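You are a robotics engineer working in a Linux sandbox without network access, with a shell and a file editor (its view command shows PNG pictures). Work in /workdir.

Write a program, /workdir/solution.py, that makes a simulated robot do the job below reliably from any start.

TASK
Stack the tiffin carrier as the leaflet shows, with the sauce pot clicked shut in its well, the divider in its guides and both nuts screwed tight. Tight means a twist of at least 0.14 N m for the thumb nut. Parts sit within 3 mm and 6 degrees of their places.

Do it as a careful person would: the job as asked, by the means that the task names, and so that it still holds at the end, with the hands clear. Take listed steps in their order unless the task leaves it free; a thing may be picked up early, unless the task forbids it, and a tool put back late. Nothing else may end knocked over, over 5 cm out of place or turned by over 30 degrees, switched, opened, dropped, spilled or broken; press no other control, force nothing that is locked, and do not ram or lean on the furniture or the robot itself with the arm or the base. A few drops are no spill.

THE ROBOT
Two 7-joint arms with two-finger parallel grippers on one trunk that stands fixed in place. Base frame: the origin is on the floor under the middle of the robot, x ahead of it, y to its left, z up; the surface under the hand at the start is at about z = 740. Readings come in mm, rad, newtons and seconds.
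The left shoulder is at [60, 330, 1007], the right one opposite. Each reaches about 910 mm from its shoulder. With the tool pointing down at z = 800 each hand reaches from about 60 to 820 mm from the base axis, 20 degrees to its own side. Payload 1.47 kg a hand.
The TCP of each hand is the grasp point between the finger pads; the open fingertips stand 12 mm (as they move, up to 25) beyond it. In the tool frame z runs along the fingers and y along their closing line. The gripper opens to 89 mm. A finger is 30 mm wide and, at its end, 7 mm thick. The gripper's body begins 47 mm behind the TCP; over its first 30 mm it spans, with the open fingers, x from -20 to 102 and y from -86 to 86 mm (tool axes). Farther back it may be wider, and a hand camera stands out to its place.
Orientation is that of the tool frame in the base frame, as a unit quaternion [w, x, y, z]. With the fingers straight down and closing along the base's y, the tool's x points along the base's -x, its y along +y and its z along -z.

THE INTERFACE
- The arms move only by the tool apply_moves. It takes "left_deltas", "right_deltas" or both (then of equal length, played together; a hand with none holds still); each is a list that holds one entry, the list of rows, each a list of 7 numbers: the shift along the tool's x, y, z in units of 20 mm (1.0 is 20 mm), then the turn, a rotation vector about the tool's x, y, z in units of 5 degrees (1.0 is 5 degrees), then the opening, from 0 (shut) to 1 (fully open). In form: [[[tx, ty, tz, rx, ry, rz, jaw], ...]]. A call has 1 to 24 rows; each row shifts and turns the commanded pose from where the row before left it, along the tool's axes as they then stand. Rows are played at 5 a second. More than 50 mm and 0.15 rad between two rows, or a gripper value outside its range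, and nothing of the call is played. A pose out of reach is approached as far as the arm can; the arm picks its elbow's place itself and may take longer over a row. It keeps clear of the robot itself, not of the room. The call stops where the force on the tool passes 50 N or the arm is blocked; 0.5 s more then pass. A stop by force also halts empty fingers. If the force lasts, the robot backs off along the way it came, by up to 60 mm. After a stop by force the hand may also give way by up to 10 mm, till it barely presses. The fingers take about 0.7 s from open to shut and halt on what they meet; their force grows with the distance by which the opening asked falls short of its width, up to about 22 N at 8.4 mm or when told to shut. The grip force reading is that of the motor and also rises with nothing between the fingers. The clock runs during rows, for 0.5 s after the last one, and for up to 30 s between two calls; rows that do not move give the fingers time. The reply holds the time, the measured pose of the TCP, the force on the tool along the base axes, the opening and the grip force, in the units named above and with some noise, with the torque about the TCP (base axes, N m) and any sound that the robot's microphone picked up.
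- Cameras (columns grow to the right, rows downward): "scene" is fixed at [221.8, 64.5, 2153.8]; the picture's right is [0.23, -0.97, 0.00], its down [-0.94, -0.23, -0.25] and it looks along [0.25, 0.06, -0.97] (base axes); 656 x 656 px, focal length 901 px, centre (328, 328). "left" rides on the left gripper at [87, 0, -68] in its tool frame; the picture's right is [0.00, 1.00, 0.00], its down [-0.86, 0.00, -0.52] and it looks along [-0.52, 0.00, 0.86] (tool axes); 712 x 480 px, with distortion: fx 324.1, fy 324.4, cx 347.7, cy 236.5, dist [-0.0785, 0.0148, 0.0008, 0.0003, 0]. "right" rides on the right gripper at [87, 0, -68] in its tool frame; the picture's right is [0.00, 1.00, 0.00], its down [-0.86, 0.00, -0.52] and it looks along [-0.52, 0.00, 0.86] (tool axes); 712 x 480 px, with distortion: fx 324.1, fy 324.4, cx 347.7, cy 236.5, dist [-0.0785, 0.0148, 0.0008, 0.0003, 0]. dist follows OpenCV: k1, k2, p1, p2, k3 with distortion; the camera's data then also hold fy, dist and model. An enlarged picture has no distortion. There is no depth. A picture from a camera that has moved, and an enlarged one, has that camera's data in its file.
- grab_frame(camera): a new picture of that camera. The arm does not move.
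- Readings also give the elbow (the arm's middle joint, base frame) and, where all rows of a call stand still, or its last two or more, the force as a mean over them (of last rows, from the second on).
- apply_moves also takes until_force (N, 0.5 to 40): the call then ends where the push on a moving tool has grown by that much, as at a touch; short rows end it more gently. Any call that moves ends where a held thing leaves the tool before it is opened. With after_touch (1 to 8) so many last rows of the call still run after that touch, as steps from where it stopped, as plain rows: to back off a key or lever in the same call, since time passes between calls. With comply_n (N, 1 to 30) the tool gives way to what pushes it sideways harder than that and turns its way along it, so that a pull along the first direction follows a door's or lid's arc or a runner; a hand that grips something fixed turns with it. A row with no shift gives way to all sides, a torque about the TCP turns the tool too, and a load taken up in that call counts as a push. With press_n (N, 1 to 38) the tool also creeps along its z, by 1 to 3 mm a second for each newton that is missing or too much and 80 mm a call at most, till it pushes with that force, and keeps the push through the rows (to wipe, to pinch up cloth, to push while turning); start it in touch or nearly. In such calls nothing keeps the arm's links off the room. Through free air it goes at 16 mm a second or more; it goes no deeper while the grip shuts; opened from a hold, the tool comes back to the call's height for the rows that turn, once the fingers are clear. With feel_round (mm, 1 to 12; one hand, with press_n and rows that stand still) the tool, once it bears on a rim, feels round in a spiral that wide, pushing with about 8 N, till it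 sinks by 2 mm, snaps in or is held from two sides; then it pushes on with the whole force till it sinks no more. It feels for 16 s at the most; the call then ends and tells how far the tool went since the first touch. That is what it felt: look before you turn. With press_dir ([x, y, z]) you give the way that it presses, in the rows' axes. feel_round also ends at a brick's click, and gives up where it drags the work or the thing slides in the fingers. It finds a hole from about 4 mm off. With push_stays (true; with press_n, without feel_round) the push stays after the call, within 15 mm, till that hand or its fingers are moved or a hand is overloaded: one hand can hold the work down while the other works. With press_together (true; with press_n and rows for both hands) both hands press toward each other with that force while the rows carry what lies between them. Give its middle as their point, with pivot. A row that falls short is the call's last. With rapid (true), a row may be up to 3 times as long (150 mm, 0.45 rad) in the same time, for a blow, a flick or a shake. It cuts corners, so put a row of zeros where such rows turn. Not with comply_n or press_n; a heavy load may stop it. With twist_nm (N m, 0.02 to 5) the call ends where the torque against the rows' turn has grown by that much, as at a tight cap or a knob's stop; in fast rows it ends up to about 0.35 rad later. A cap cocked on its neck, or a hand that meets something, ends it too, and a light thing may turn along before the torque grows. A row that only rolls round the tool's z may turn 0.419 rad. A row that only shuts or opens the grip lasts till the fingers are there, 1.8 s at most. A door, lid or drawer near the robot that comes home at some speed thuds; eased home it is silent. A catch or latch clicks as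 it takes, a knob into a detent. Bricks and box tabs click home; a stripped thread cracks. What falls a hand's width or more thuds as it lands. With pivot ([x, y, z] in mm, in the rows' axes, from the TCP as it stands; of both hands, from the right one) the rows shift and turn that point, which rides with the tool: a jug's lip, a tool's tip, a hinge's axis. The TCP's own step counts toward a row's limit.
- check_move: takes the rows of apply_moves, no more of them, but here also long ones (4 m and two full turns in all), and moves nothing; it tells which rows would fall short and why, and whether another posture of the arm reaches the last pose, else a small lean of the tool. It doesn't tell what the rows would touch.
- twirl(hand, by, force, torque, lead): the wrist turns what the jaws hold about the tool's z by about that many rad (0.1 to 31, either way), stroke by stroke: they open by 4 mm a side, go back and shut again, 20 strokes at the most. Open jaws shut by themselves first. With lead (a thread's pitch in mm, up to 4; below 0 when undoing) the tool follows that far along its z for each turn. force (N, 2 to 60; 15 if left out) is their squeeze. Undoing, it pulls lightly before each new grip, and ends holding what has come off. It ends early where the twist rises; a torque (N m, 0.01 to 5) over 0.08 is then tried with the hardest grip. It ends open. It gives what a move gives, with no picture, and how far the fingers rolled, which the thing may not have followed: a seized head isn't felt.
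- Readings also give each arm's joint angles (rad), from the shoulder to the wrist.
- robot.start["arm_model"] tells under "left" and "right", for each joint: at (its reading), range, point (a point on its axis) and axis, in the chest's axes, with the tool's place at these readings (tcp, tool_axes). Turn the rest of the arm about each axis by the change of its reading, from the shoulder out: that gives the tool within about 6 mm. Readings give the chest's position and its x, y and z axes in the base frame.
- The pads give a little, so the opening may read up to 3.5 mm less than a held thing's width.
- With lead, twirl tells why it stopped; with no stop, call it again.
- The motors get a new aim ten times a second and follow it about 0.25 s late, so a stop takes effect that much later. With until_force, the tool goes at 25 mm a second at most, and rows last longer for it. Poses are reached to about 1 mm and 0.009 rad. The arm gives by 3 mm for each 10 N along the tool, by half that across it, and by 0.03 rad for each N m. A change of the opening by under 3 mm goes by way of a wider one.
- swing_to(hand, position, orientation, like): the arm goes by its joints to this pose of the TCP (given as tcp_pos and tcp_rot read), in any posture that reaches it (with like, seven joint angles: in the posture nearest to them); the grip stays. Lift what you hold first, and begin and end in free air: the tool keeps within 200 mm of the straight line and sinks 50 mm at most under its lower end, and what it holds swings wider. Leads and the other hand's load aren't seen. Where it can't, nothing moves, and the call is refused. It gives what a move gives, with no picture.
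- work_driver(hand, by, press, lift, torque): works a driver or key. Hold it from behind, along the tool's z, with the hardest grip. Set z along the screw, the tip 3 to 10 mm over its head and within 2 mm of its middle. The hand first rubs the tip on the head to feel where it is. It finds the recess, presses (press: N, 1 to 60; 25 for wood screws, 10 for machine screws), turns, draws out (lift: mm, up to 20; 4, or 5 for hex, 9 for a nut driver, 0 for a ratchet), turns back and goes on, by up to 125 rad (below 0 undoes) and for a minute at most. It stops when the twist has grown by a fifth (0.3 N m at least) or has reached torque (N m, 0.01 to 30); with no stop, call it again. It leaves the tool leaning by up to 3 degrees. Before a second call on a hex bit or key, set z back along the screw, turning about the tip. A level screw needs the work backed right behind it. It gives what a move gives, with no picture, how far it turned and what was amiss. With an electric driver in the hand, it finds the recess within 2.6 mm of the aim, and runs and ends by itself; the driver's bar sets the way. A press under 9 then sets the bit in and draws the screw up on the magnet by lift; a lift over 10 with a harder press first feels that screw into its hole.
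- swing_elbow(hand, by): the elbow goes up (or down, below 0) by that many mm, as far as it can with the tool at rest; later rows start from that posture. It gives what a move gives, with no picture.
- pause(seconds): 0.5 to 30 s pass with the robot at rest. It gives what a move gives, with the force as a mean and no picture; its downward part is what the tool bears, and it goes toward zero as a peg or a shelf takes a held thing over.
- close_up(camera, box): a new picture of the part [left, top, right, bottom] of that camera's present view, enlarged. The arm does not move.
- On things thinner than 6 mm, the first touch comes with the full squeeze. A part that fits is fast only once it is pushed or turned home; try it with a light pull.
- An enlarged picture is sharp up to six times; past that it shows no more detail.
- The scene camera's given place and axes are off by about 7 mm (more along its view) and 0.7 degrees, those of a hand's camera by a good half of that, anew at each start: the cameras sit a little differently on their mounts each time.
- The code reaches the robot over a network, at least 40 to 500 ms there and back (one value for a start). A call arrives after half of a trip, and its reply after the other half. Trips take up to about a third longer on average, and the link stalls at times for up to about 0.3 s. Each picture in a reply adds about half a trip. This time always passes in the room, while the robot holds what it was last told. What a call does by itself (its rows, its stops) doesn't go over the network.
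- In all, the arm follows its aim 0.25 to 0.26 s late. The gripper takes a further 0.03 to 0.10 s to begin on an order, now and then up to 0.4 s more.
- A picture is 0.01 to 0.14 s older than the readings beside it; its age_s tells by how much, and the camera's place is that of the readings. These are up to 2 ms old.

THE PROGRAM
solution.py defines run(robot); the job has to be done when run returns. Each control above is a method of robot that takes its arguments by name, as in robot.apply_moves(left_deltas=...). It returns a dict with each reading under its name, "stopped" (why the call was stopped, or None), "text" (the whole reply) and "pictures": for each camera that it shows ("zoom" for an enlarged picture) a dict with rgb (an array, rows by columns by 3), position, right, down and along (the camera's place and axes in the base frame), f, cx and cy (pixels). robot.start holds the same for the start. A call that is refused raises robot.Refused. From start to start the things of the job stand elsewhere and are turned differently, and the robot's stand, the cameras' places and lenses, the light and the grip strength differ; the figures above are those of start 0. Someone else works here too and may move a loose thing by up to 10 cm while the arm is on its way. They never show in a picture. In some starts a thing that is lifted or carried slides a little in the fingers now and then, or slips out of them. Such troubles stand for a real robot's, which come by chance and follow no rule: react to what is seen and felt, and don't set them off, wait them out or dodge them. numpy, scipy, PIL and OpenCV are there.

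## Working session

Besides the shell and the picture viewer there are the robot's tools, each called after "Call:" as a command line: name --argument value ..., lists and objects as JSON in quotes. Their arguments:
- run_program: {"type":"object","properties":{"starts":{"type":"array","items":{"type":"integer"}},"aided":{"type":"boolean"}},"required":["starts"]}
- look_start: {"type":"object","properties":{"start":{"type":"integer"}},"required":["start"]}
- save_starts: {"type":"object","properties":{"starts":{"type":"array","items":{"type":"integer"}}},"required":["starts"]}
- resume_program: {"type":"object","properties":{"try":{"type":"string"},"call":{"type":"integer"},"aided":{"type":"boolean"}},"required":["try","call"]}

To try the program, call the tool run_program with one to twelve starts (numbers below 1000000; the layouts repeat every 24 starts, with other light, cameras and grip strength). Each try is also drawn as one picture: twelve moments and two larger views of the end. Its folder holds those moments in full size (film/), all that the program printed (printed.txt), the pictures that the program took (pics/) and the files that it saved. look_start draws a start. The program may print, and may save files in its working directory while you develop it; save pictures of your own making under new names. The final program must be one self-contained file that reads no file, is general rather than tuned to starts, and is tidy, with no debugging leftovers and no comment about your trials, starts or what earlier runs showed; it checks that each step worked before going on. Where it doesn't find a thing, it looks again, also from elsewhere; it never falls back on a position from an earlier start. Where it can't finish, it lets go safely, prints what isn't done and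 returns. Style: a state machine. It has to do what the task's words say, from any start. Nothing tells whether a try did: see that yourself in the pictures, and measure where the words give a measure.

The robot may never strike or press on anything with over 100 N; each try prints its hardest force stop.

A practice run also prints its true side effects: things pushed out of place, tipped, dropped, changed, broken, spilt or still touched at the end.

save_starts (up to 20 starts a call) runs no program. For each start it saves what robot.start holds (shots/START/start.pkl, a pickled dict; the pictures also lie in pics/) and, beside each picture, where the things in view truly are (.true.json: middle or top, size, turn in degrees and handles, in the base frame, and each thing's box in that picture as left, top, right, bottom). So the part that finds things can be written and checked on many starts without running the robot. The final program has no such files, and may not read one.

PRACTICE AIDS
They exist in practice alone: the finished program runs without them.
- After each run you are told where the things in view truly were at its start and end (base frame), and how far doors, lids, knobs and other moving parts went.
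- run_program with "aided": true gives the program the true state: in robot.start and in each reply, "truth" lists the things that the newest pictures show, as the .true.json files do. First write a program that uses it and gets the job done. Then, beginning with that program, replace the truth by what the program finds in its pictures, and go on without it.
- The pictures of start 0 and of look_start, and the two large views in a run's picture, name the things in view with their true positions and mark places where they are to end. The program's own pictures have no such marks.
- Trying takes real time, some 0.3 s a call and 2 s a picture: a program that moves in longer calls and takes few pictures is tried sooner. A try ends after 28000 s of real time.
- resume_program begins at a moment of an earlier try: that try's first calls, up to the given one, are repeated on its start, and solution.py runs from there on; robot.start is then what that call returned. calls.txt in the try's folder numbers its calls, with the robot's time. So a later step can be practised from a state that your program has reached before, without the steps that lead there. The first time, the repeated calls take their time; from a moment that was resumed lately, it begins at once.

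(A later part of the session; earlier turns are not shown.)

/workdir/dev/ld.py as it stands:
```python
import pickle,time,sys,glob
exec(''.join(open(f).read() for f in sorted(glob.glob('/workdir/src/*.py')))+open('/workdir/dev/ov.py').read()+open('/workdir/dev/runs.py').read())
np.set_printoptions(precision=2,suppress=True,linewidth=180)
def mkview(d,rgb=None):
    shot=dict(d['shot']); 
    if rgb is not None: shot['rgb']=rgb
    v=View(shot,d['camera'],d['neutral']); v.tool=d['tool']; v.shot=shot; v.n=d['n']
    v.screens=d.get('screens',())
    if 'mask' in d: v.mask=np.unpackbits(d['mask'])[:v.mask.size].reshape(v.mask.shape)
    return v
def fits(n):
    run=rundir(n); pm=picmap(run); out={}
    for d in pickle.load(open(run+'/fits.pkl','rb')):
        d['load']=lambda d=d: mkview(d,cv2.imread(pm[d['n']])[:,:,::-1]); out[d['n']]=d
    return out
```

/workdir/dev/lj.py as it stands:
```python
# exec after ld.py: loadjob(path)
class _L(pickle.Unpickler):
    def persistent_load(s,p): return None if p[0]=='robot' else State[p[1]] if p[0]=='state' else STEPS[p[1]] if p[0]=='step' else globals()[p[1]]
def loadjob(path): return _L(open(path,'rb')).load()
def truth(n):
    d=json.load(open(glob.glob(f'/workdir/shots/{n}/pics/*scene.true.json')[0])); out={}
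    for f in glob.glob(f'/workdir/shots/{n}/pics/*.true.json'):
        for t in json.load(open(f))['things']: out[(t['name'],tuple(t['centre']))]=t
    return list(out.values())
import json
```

View /workdir/dev/o.png

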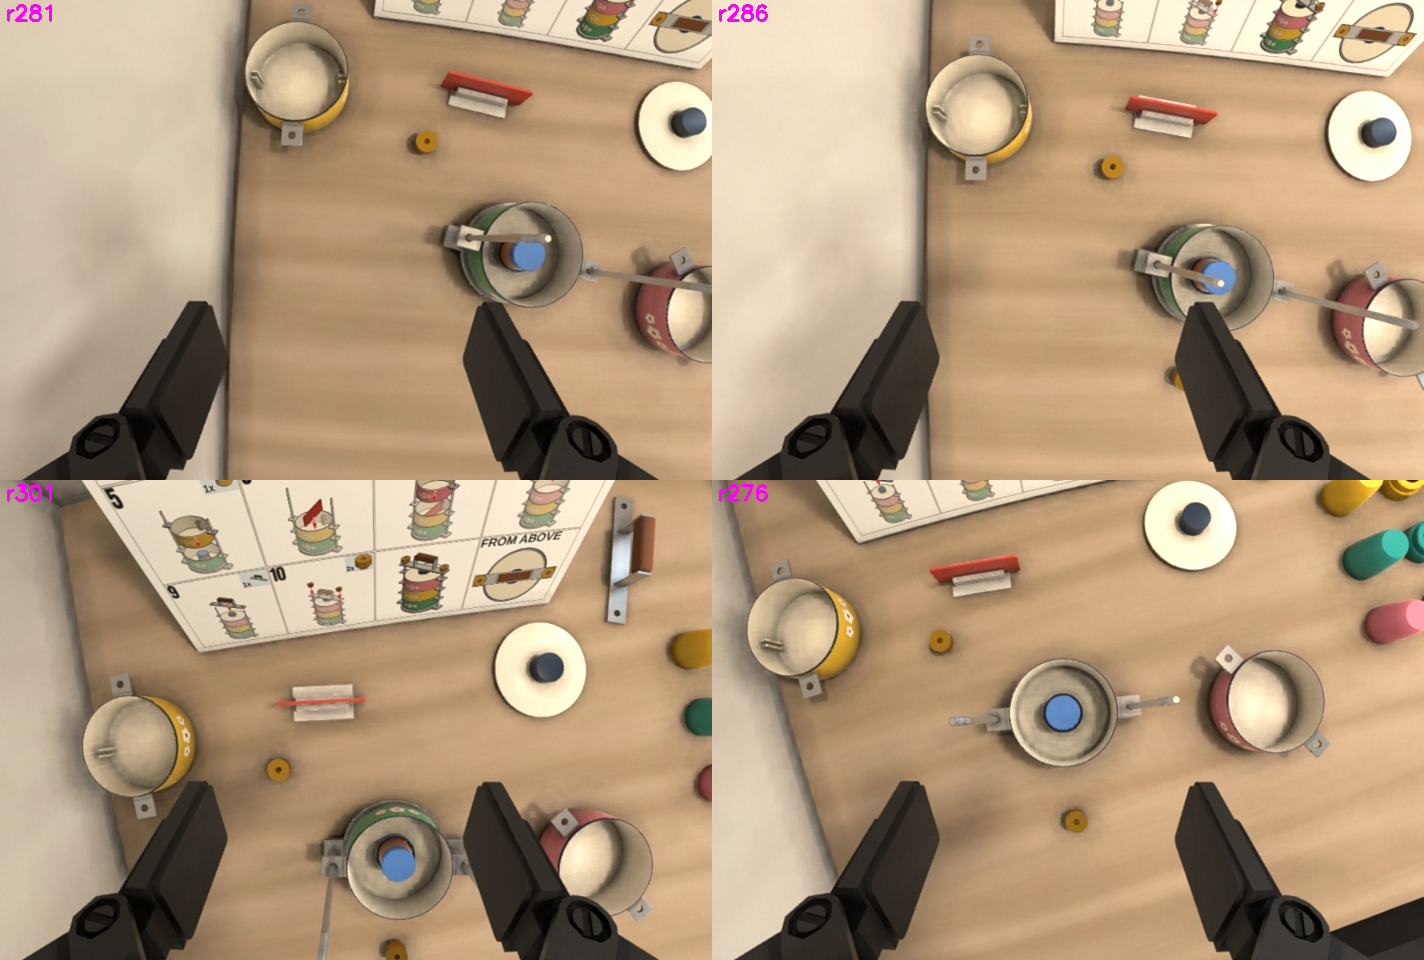

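```bash
cd /workdir && cat src/c_vision.py
```

```text
# -------------------------------------------------------------------------------------- vision

# Colours as (hue, hue tolerance, least and most saturation) in log(R/G), log(B/G) from neutral.
COLOURS = {
    'table': (-53, 22, 0.125, 0.28), 'steel': (0, 360, -1, 0.105), 'cream': (0, 360, -1, 0.125),
    'wood': (-42, 11, 0.36, 0.72), 'orange': (-54, 11, 0.76, 9), 'gold': (-79, 12, 0.55, 9),
    'red': (-10, 15, 0.5, 9), 'pink': (4, 20, 0.27, 0.66), 'green': (-146, 20, 0.27, 9),
    'blue': (134, 22, 0.42, 9), 'navy': (128, 28, 0.16, 0.42),
}
TABLE_TINT = np.array([0.115, -0.155])


def log_tint(rgb):
    logs = np.log(rgb + 4.0)
    return np.stack([logs[..., 0] - logs[..., 1], logs[..., 2] - logs[..., 1]], -1)


def grid_points(x_range, y_range, z, cell):
    xs, ys = np.arange(*x_range, cell), np.arange(*y_range, cell)
    return np.stack([*np.meshgrid(xs, ys, indexing='ij'), np.full((len(xs), len(ys)), float(z))], -1)


def gripper_boxes(opening):
    """What a hand camera sees of its own gripper, as ranges along the tool's axes."""
    half, tip = opening / 2, tip_reach(opening)
    boxes = [((-22, 22), (-54, 54), (-50, -44))]
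    for side in (-1, 1):
        boxes += [((-16, 16), (side * (half - 0.5), side * (half + 14)), (tip - 40, tip + 1)),
                  ((-14, 14), (side * (half / 2), side * (half + 32)), (-46, tip - 37))]
    return boxes


class View:
    """A picture, with the place of its camera and what may hide things in it.

    That is the hand's own gripper, and `screens`: upright cylinders as (x, y, radius, top).
    """

    def __init__(self, shot, camera, neutral=(0.0, 0.0), tool=None, opening=0.0):
        self.rgb = cv2.GaussianBlur(np.asarray(shot['rgb'], np.float32), (0, 0), 0.9)
        self.size = np.array(self.rgb.shape[1::-1])
        self.camera, self.neutral, self.tool, self.screens = camera, np.array(neutral), tool, ()
        self.focal = np.array([shot['f'], shot.get('fy', shot['f'])])
        self.centre = np.array([shot['cx'], shot['cy']]) - 0.5
        self.dist = np.array(shot['dist'], float) if 'dist' in shot else np.zeros(5)
        self.mask = np.zeros(self.rgb.shape[:2], np.uint8)
        for box in gripper_boxes(opening) if tool is not None else ():
            self.hide(moved(tool, list(itertools.product(*box))))

    @property
    def eye(self):
        return self.camera[:3, 3]

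    def depth(self, points):
        return (points - self.eye) @ self.camera[:3, 2]

    def project(self, points):
        local = (points - self.eye) @ self.camera[:3, :3]
        flat = local[..., :2] / np.maximum(local[..., 2:], 1e-3)
        r2 = np.minimum((flat ** 2).sum(-1, keepdims=True), 4.0)
        return self.centre + self.focal * flat * (1 + self.dist[0] * r2 + self.dist[1] * r2 ** 2)

    def inside(self, pixels, margin=0):
        return ((pixels >= margin) & (pixels <= self.size - 1 - margin)).all(-1)

    def hidden(self, pixels):
        """Which pixels show this camera's own fingers or gripper body."""
        columns, rows = np.clip(np.rint(pixels), 0, self.size - 1).astype(int).T
        return self.mask[rows, columns].T > 0

    def hide(self, points):
        """Count the outline of these points as hidden."""
        corners = np.clip(self.project(points), -3e4, 3e4).astype(np.int32)
        cv2.fillConvexPoly(self.mask, cv2.convexHull(corners), 1)

    def screened(self, points, x, y, radius, top):
        """Which points lie behind the wall of an upright cylinder."""
        start, ray = points[..., :2] - (x, y), self.eye - points
        a, b, c = (ray[..., :2] ** 2).sum(-1), (start * ray[..., :2]).sum(-1), (start ** 2).sum(-1) - radius ** 2
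        share = (-b - np.sign(c) * np.sqrt(np.abs(b * b - a * c))) / np.maximum(a, 1e-9)
        return (b * b > a * c) & (share > 0) & (share < 1) & (points[..., 2] + share * ray[..., 2] < top)

    def shows(self, points, margin=2):
        pixels = self.project(points)
        shown = self.inside(pixels, margin) & ~self.hidden(pixels)
        for screen in self.screens:
            shown &= ~self.screened(points, *screen)
        return shown

    def sample(self, pixels):
        grid = pixels.astype(np.float32).reshape(len(pixels), -1, 2)
        colours = cv2.remap(self.rgb, grid, None, cv2.INTER_LINEAR, borderMode=cv2.BORDER_REPLICATE)
        return colours.reshape(pixels.shape[:-1] + (3,))

    def likeness(self, rgb, colour):
        """How much each of these pixels has the named colour, from 0 to 1."""
        hue, tolerance, least, most = COLOURS[colour]
        tint = log_tint(rgb) - self.neutral
        strength = np.hypot(tint[..., 0], tint[..., 1])
        off = np.abs(wrap(np.arctan2(tint[..., 1], tint[..., 0]) / DEG - hue, 360))
        margins = [(tolerance - off) / 6, (strength - least) / 0.05, (most - strength) / 0.05]
        return np.clip(0.5 + np.minimum.reduce(margins), 0, 1)

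    def share(self, points, colour):
        """The share of these points that have the colour; nan if too few of them show."""
        seen = self.shows(points)
        if seen.sum() < max(3, 0.25 * len(points)):
            return np.nan
        return float(self.likeness(self.sample(self.project(points[seen])), colour).mean())


class Plan:
    """A view redrawn as seen from straight above, true to scale at one height."""

    def __init__(self, view, z, cell=1.5):
        self.view, self.z, self.cell = view, z, cell
        rough = grid_points(WORK_X, WORK_Y, z, 20)
        hits = rough[view.inside(view.project(rough))]
        if not len(hits):
            hits = rough[0, :1]
        self.points = grid_points(*zip(hits.min(0)[:2] - 20, hits.max(0)[:2] + 20), z, cell)
        pixels = view.project(self.points)
        self.seen = view.shows(self.points, 0)
        self.rgb = view.sample(pixels)

    def likeness(self, colour):
        return self.view.likeness(self.rgb, colour).astype(np.float32) * self.seen

    def blobs(self, colour, bridge=0.0):
        """Each patch of the colour that lies wholly in view, as (middle, yaw, length, width, area).

        Gaps of up to `bridge` mm do not part a patch.
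        """
        coloured = self.likeness(colour) > 0.5
        joined = ndimage.maximum_filter(coloured, 1 + int(bridge / self.cell))
        labels = ndimage.label(joined, np.ones((3, 3)))[0] * coloured
        rim = ~ndimage.binary_erosion(self.seen)
        for number, box in enumerate(ndimage.find_objects(labels), 1):
            patch = labels[box] == number
            if patch.sum() * self.cell ** 2 < 80 or (patch & rim[box]).sum() * self.cell > 12:
                continue
            middle, (length, width), angle = cv2.minAreaRect(self.points[box][patch][:, :2].astype(np.float32))
            if width > length:
                length, width, angle = width, length, angle + 90
            yield (np.array([*middle, self.z]), angle * DEG, length + self.cell, width + self.cell,
                   patch.sum() * self.cell ** 2)

    def discs(self, radius):
        """The middles of uncoloured discs of this radius, the clearest first."""
        steps = np.arange(-round((radius + 10) / self.cell), round((radius + 10) / self.cell) + 1)
        distance = np.hypot(*np.meshgrid(steps, steps)) * self.cell
        plain, seen = self.likeness('cream'), self.seen.astype(np.float32)
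        shares = []
        for low, high in ((radius - 22, radius - 2), (radius + 2, radius + 9)):
            band = ((distance > low) & (distance < high)).astype(np.float32)
            total, count = (cv2.filter2D(a, -1, band, borderType=cv2.BORDER_CONSTANT) for a in (plain, seen))
            shares.append(np.where(count > 0.7 * band.sum(), total / np.maximum(count, 1), np.nan))
        score = np.nan_to_num(shares[0] - shares[1])
        peaks = (score > 0.45) & (score == ndimage.maximum_filter(score, int(60 / self.cell)))
        return self.points[peaks][np.argsort(-score[peaks])]


def ear_yaw(view, middle):
    """The direction of the two steel ears round this point, and how plainly they show."""
    patch = np.array([[x, y, 0.0] for x in (-77, -74, -63, 63, 74, 77) for y in (-8, -4, 4, 8)])
    beside = np.array([[x, y, 0.0] for x in (-76, -68, 68, 76) for y in (-18, 18)])
    yaws = np.arange(0, np.pi, 2 * DEG)
    scores = np.array([[view.share(moved(level_pose(middle, yaw), marks), 'cream')
                        for marks in (patch, beside)] for yaw in yaws])
    scores = ndimage.uniform_filter1d(np.nan_to_num(scores[:, 0] - 0.7 * scores[:, 1]), 3, mode='wrap')
    return yaws[scores.argmax()], scores.max()


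def tin_colour(view, place, least=0.15):
    """Which tin this is, by the colour of its outside; None if less than that share of it shows."""
    first, last = facing(moved(inverse(place), view.eye), TIN_OUTSIDE)
    wall = moved(place, np.vstack([ring(TIN_OUTSIDE, z, 30, first, last) for z in (10, 20, 30)]))
    shares = np.nan_to_num([view.share(wall, kind.colour) for kind in TINS])
    return TINS[shares.argmax()] if shares.max() > least else None


def neutral_tint(view):
    """The tint that grey things have in this camera, taken from the table's wood."""
    plan = Plan(view, TABLE_Z, 8)
    tints = log_tint(plan.rgb[plan.seen])
    tints = tints[(np.abs(tints - [0.29, -0.29]) < 0.21).all(1)]
    table = np.median(tints, 0)
    return np.median(tints[np.linalg.norm(tints - table, axis=1) < 0.06], 0) - TABLE_TINT


def spot(view, kind):
    """Rough poses of all parts on the table that may be of this kind."""
    found = []
    if kind is FRAME:
        for middle in Plan(view, TABLE_Z + PLATE_TOP).discs(60):
            yaw, score = ear_yaw(view, middle)
            place = level_pose([*middle[:2], TABLE_Z], yaw)
            if score > 0.25 and tin_colour(view, place) is None:
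                found.append(place)
    elif kind in TINS:
        for middle in Plan(view, TABLE_Z + TIN_HEIGHT).discs(TIN_INSIDE):
            yaw, score = ear_yaw(view, middle - Z_AXIS * (TIN_HEIGHT - EAR_TOP))
            place = level_pose([*middle[:2], TABLE_Z], yaw)
            if score > 0.25 and tin_colour(view, place) in (kind, None):
                found.append(place)
    else:
        found = spot_by_colour(view, kind, TABLE_Z)
    return found


# For parts found by their colour: its height, the range of length and width, and the filled share.
BLOB_SHAPES = {
    POT: (12.5, (30, 70), (27, 46), 0.5), STOPPER: (10, (30, 50), (28, 44), 0.6),
    NUT: (12, (20, 42), (19, 33), 0.6), LID: (15, (27, 58), (24, 42), 0.5),
    HANDLE: (35, (50, 80), (10, 38), 0.55), DIVIDER: (18, (75, 150), (1.5, 55), 0.3),
}
HOLDER_FLOOR = 4.0


def spot_by_colour(view, kind, floor):
    """Rough poses of the parts of a kind that stand on the height `floor`."""
    found = []
    z, lengths, widths, filled = BLOB_SHAPES[kind]
    for middle, yaw, length, width, area in Plan(view, floor + z).blobs(kind.colour, 15 if kind is DIVIDER else 0):
        place = level_pose([*middle[:2], floor + (HOLDER_FLOOR if kind is DIVIDER else 0)], yaw)
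        if (lengths[0] < length < lengths[1] and widths[0] < width < widths[1]
                and area > filled * length * width and surroundings_fit(view, kind, place)):
            found.append(place)
    return found


def surroundings_fit(view, kind, place):
    if kind is LID:
        return view.share(moved(place, ring(42, 6)), 'cream') > 0.6
    if kind is HANDLE:
        bar = [[side * x, y, BAR_TOP] for side in (-1, 1) for x in (50, 55, 60) for y in (-5, 0, 5)]
        return view.share(moved(place, bar), 'cream') > 0.3
    around = moved(place, ring(kind.radius + 12, kind.height / 2))
    return view.share(around, kind.colour) < 0.2 and view.share(around, 'table') > 0.3


def spot_carrier(view, stacked):
    """Rough poses of the frame under these parts, given as (kind, pose): by its handle, or its top tin."""
    kind, top = [(kind, place[2, 3]) for kind, place in stacked if kind in (*TINS, HANDLE)][-1]
    if kind is HANDLE:
        return [raised(place, TABLE_Z - top) for place in spot_by_colour(view, HANDLE, top)]
    found = []
    for middle in Plan(view, top + TIN_HEIGHT).discs(TIN_INSIDE):
        yaw, score = ear_yaw(view, middle - Z_AXIS * (TIN_HEIGHT - EAR_TOP))
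        if score > 0.25:
            found.append(level_pose([*middle[:2], TABLE_Z], yaw))
    return found


def edge_points(edges, place, eye):
    return moved(place, np.vstack([edge.points for edge in edges(moved(inverse(place), eye))]))


class Trace:
    """The edge strength that a view shows across each edge point of a model at a guessed pose."""
    STEP = 0.5

    def __init__(self, view, edges, place, reach):
        groups = edges(moved(inverse(place), view.eye))
        points = moved(place, np.vstack([g.points for g in groups]))
        along, outward = (np.vstack([getattr(g, key) for g in groups]) @ place[:3, :3].T
                          for key in ('along', 'outward'))
        colours = np.concatenate([[g.colour] * len(g.points) for g in groups])
        pixels = view.project(points)
        normals = unit(view.project(points + 0.05 * along) - pixels) @ np.array([[0, 1], [-1, 0]])
        normals *= np.sign(((view.project(points + 0.05 * outward) - pixels) * normals).sum(1))[:, None]
        keep = view.shows(points, 6)
        self.view, self.points, self.pixels, self.normals = view, points[keep], pixels[keep], normals[keep]
        self.per_mm = view.focal[0] / np.maximum(view.depth(self.points), 20)
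        self.half = int((reach * self.per_mm.max(initial=1) + 4) / self.STEP)
        self.offsets = np.arange(-self.half, self.half + 1) * self.STEP
        self.strength = np.zeros((0, len(self.offsets)))
        if keep.any():
            self.strength = self._strength(colours[keep])

    def _strength(self, colours):
        lines = self.pixels[:, None] + self.offsets[None, :, None] * self.normals[:, None]
        rgb = self.view.sample(lines)
        slope = np.linalg.norm(ndimage.gaussian_filter1d(rgb, 1.5, axis=1, order=1), axis=2) / self.STEP
        strength = slope / (0.02 * rgb.mean(2) + 1.0)
        for colour in set(colours) - {'any'}:
            rows = colours == colour
            like = self.view.likeness(ndimage.uniform_filter1d(rgb[rows], 3, axis=1), colour)
            weight = (0.25 + 0.75 * np.roll(like, 6, 1)) * (1 - 0.6 * np.roll(like, -6, 1))
            strength[rows] *= ndimage.gaussian_filter1d(weight, 4, axis=1)
        self.slope = slope
        return strength * (self.view.inside(lines, 2) & ~self.view.hidden(lines))

    def gain(self, twists, origin):
        """Pixels that each point moves across its edge for a unit of each twist about `origin`."""
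        speeds = twists[:, None, :3] + np.cross(twists[:, None, 3:], self.points - origin)
        shift = self.view.project(self.points + 1e-3 * speeds) - self.pixels
        return (shift * self.normals).sum(-1).T / 1e-3

    def support(self, shifts, slack):
        """How well the edges show if the points move by each column of `shifts`."""
        width = max(1, int(slack * np.median(self.per_mm) / self.STEP))
        soft = self.strength / (self.strength + 1.5)
        soft = ndimage.uniform_filter1d(ndimage.maximum_filter1d(soft, width, axis=1), width, axis=1)
        index = np.clip(np.rint(shifts / self.STEP).astype(int) + self.half, 0, 2 * self.half)
        return np.take_along_axis(soft, index, 1).sum(0)

    def nearest(self, reach):
        """The offset of the likeliest edge near each point, and whether there is one."""
        spread = np.maximum(reach * self.per_mm, 2.0)[:, None]
        peaks = (self.slope >= np.roll(self.slope, 1, 1)) & (self.slope >= np.roll(self.slope, -1, 1))
        score = peaks * np.sqrt(self.strength) * np.exp(-(self.offsets / spread) ** 2)
        best = np.clip(score.argmax(1), 1, 2 * self.half - 1)
        left, middle, right = (np.take_along_axis(self.slope, best[:, None] + k, 1)[:, 0] for k in (-1, 0, 1))
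        fine = np.clip(0.5 * (left - right) / np.minimum(left - 2 * middle + right, -1e-6), -1, 1)
        return self.offsets[best] + fine * self.STEP, score.max(1) > 0.4


def freedom(axes, shift=(0, 0, 0), rotation=(0, 0, 0)):
    """Twists along and about the given axes, each as large as the pose may be off that way."""
    twists = [np.r_[axes[:3, k] * size, 0, 0, 0] for k, size in enumerate(shift) if size]
    return np.array(twists + [np.r_[0, 0, 0, axes[:3, k] * size] for k, size in enumerate(rotation) if size])


def twisted(place, twist, origin):
    spin = turn(twist[3:])
    return pose(origin + twist[:3] + spin @ (place[:3, 3] - origin), spin @ place[:3, :3])


def search(views, edges, place, twists, origin, reach):
    """The pose on a grid over the given twists at which the model's edges show best."""
    steps = np.linspace(-1, 1, 41 if len(twists) < 3 else 21)
    grid = np.array(list(itertools.product(steps, repeat=len(twists))))
    support = -0.5 * (grid ** 2).sum(1)
    for view in views:
        trace = Trace(view, edges, place, 1.8 * reach)
        if len(trace.points):
            support += trace.support(trace.gain(twists, origin) @ grid.T, reach * (steps[1] - steps[0]))
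    return twisted(place, grid[support.argmax()] @ twists, origin)


def edge_rows(trace, reach):
    """Each point's offset from its edge in pixels, and the weight that it deserves."""
    offsets, found = trace.nearest(reach)
    sigma = np.maximum(0.5, 0.3 * reach * trace.per_mm)
    return offsets, found / (sigma * (1 + (offsets / sigma) ** 2 / 4))


def fit(views, edges, guess, loose, fine=None, origin=None):
    """Fit a model to the views: a search over the twists `loose`, then least squares over `fine`.

    Returns the pose and the share of the model's visible edges that the pictures bear out.
    """
    origin = guess[:3, 3] if origin is None else origin
    fine = loose if fine is None else fine
    reach = np.linalg.norm(loose[:, :3], axis=1).max()
    place = search(views, edges, guess, loose, origin, reach)
    place = search(views, edges, place, 0.3 * loose, origin, 0.3 * reach)
    total, agree = np.zeros(len(fine)), []
    for reach in (1.2, 0.8, 0.6, 0.4, 0.4):
        rows, wanted, agree = [np.eye(len(fine))], [-total], []
        for trace in (Trace(view, edges, place, 2 * reach) for view in views):
            if len(trace.points):
                offsets, weights = edge_rows(trace, reach)
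                rows.append(trace.gain(fine, origin) * weights[:, None])
                wanted.append(offsets * weights)
                agree += list((weights > 0) & (np.abs(offsets) < np.maximum(1.2, 0.35 * trace.per_mm)))
        step = np.linalg.lstsq(np.vstack(rows), np.concatenate(wanted), rcond=None)[0]
        total += step
        place = twisted(place, step @ fine, origin)
    return place, np.sum(agree) / max(len(agree), 30)


def on_table(kind, slack=6.0):
    """The ways in which a rough pose of a part that stands level may be off."""
    return freedom(np.eye(3), (slack, slack, 0), (0, 0, 0 if kind.round else slack / kind.radius))


def fit_level(view, kind, guess, slack, edges=None):
    """Fit a part that stands level. The divider's thin ends are found only once its sides have been."""
    place, agreement = fit([view], edges or kind.edges, guess, on_table(kind, slack))
    if kind is DIVIDER:
        return fit([view], kind.edges, place, freedom(place, (2 * slack, 1, 0), (0, 0, 0.02)))
    return place, agreement


def fit_roughly(view, kind, guess, slack):
    """Fit a part that stands level to a view whose camera may be off along its own axis too."""
    place = fit([view], kind.edges, guess, on_table(kind, slack))[0]
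    return fit([view], kind.edges, place, freedom(view.camera, (slack / 3, slack / 3, 1.2 * slack)),
               freedom(np.eye(3), (slack, slack, slack), np.array([0.002, 0.002, 0.01]) * slack))


def adjust_camera(views, edges, places):
    """One adjustment of a camera's mount, and of the pose of the part that it saw.

    `places` are the part's poses as fitted in each view alone. Returns the common pose and the
    share of the edges that agree with it; the views take over the new mount.
    """
    mount = inverse(views[0].tool) @ views[0].camera
    place = level_pose([*np.mean([p[:2, 3] for p in places], 0), TABLE_Z], yaw_of(places[0]))
    of_part = freedom(np.eye(3), (20, 20, 0.3), (0, 0, 0.1))
    traces = [Trace(view, edges, alone, 1.2) for view, alone in zip(views, places)]
    sightings = []
    for trace, alone in zip(traces, places):
        offsets, weights = edge_rows(trace, 0.5)
        sightings.append((moved(inverse(alone), trace.points), trace.pixels + offsets[:, None] * trace.normals,
                          0.15 * weights))
    total = np.zeros(10)
    for _ in range(4):
        rows, wanted, agree = [np.eye(10)], [-total], []
        for view, trace, (points, seen, weights) in zip(views, traces, sightings):
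            trace.points = moved(place, points)
            trace.pixels = view.project(trace.points)
            offsets = ((seen - trace.pixels) * trace.normals).sum(1)
            of_camera = freedom(view.camera, (5, 5, 5), (0.01, 0.01, 0.01))
            gains = [trace.gain(of_part, place[:3, 3]), -trace.gain(of_camera, view.eye)]
            rows.append(np.hstack(gains) * weights[:, None])
            wanted.append(offsets * weights)
            agree += list(np.abs(offsets) < 0.5 * trace.per_mm)
        step = np.linalg.lstsq(np.vstack(rows), np.concatenate(wanted), rcond=None)[0]
        total += step
        place = twisted(place, step[:4] @ of_part, place[:3, 3])
        mount = mount @ pose(5 * step[4:7], turn(0.01 * step[7:]))
        for view in views:
            view.camera = view.tool @ mount
    return place, np.mean(agree)


def calibrate(views, tin):
    """Correct the views' camera from how they show a tin; returns the share of edges that agree."""
    for slack in (15, 4, 2, 1):
        places = [fit_roughly(view, PINK_TIN, tin, slack)[0] for view in views]
        tin, agreement = adjust_camera(views, tin_edges, places)
    return agreement


def clarity(view, edges, place):
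    """How strongly the model's edges show at this pose."""
    trace = Trace(view, edges, place, 1.0)
    near = np.abs(trace.offsets) <= 0.35 * trace.per_mm[:, None]
    return np.log1p(trace.strength * near).max(1).sum() / max(len(near), 30)


def slides(kind, tool, hold, size):
    """The twists by which a part may slide along the pads, out of them, and tip between them.

    A tin turns as its curved wall slides along.
    """
    twists = freedom(tool, (size, 0, size), (0, 0.02 * size, 0))
    if kind in TINS:
        twists[0, 3:] = tool[:3, 2] * size / hold[1, 3]
    return twists


def read_hold(view, kind, guess, slack):
    """A held part's pose in the tool's frame as the picture has it, and how well the edges agree."""
    fine = np.vstack([slides(kind, view.tool, guess, 2), freedom(view.tool, (0.7, 0.3, 0), (0.01, 0, 0.01))])
    pads = moved(view.tool, [0, 0, tip_reach(kind.grips[0].width) - 7])
    place, agreement = fit([view], kind.edges, view.tool @ guess, slides(kind, view.tool, guess, slack), fine, pads)
    return inverse(view.tool) @ place, agreement
```

```bash
cd /workdir && cat dev/wides.py; cat dev/runs.py; cat dev/tdet.py | head -40
```

```text
# exec after ld.py, lj.py: wides(run) -> list of views of grab_frame pictures before the first pick
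import json,os,re
def wides(run,upto='state_pick'):
    pm=picmap(run); out=[]; start=int(run.split('start')[1])
    neutral=None
    for l in open(run+'/out.txt'):
        if upto and l.startswith('== '+upto): break
        m=re.match(r'  #(\d+) grab_frame',l)
        if not m: continue
        n=int(m.group(1)); f=pm[n]
        if 'left' not in f: continue
        def mk(f,neutral):
            shot=json.load(open(f[:-3]+'json')); shot['rgb']=cv2.imread(f)[:,:,::-1]
            cam=pose(shot['position'],np.column_stack([shot[k] for k in('right','down','along')]))
            mount=pose([87,0,-68],np.column_stack([[0,1,0],unit(np.array([-.857,0,-.515])),unit(np.array([-.515,0,.857]))]))
            v=View(shot,cam,neutral,cam@inverse(mount),89.); v.shot=shot; v.n=n; v.start=start; return v
        if neutral is None: neutral=neutral_tint(mk(run+'/pics/000_left.png',(0,0)))
        out.append(mk(f,neutral))
    return out
import glob,re,os
def rundir(n):
    r,_,s=str(n).partition(':'); return glob.glob(f'/workdir/runs/{int(r):03d}_start{s or "*"}')[0]
def picmap(run):
    calls=[int(m.group(1)) for l in open(run+'/out.txt') if (m:=re.match(r'  #(\d+) (grab_frame|close_up)',l)) and 'REFUSED' not in l]
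    files=sorted(glob.glob(run+'/pics/*.png'),key=lambda f:int(os.path.basename(f).split('_')[0]))
    files=[f for f in files if not os.path.basename(f).startswith('000')]
    return dict(zip(calls[::-1],files[::-1]))
import sys,pickle,json,time
src=''.join(open(f'/workdir/src/{n}.py').read() for n in('a_base','b_parts','c_vision')); exec(src)
NAMES={'tiffin frame':FRAME,'green tiffin tin':GREEN_TIN,'yellow tiffin tin':YELLOW_TIN,'pink tiffin tin':PINK_TIN,'divider':DIVIDER,'sauce pot':POT,'sauce pot stopper':STOPPER,'tiffin lid':LID,'tiffin handle':HANDLE,'thumb nut':NUT}
def given(p): return pose(p['position'],np.array([p['right'],p['down'],p['along']]).T)
def neutral_of(view):
    plan=Plan(view,TABLE_Z,8); t=log_tint(plan.rgb[plan.seen]); t=t[(t[:,0]>0.08)&(t[:,0]<0.5)&(t[:,1]<-0.08)&(t[:,1]>-0.5)]
    m=np.median(t,0); m=np.median(t[np.linalg.norm(t-m,axis=1)<0.06],0); return m-TABLE_TINT
def truth(s):
    th={}
    for c in('scene','left','right'):
        for t in json.load(open(f'/workdir/shots/{s}/pics/000_{c}.true.json'))['things']:
            if t['name'] in NAMES: th[(t['name'],tuple(t['centre']))]=t
    return list(th.values())
if __name__=='__main__':
  for s in range(24):
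    d=pickle.load(open(f'shots/{s}/start.pkl','rb')); th=truth(s); out=[]
    for c in('scene','left','right'):
        p=d['pictures'][c]; tool=None
        if c!='scene': q=d[c+'_tcp_rot']; tool=pose(d[c+'_tcp_pos'],Rotation.from_quat(q[1:]+q[:1]).as_matrix())
        v=View(p,given(p),tool=tool,opening=89); v.neutral=neutral_of(v)
        for n,k in NAMES.items():
            f=spot(v,k); ts=[t for t in th if t['name']==n]
            for t in ts:
                m=[P for P in f if np.linalg.norm(P[:2,3]-t['centre'][:2])<35]
                vis=v.shows(np.array(t['centre'][:2]+[755.])+ring(k.radius,0)).all()
                if not m and vis: out.append(f'{c[0]}:miss {k.name}')
                for P in m:
                    e=wrap(yaw_of(P)/DEG-t['yaw'],180)
                    if not k.round and abs(e)>5: out.append(f'{c[0]}:yaw {k.name} {e:.0f}')
            for P in f:
                if not any(np.linalg.norm(P[:2,3]-t['centre'][:2])<35 for t in ts): out.append(f'{c[0]}:FALSE {k.name} {P[:2,3].round()}')
    print(s,'; '.join(out))
```

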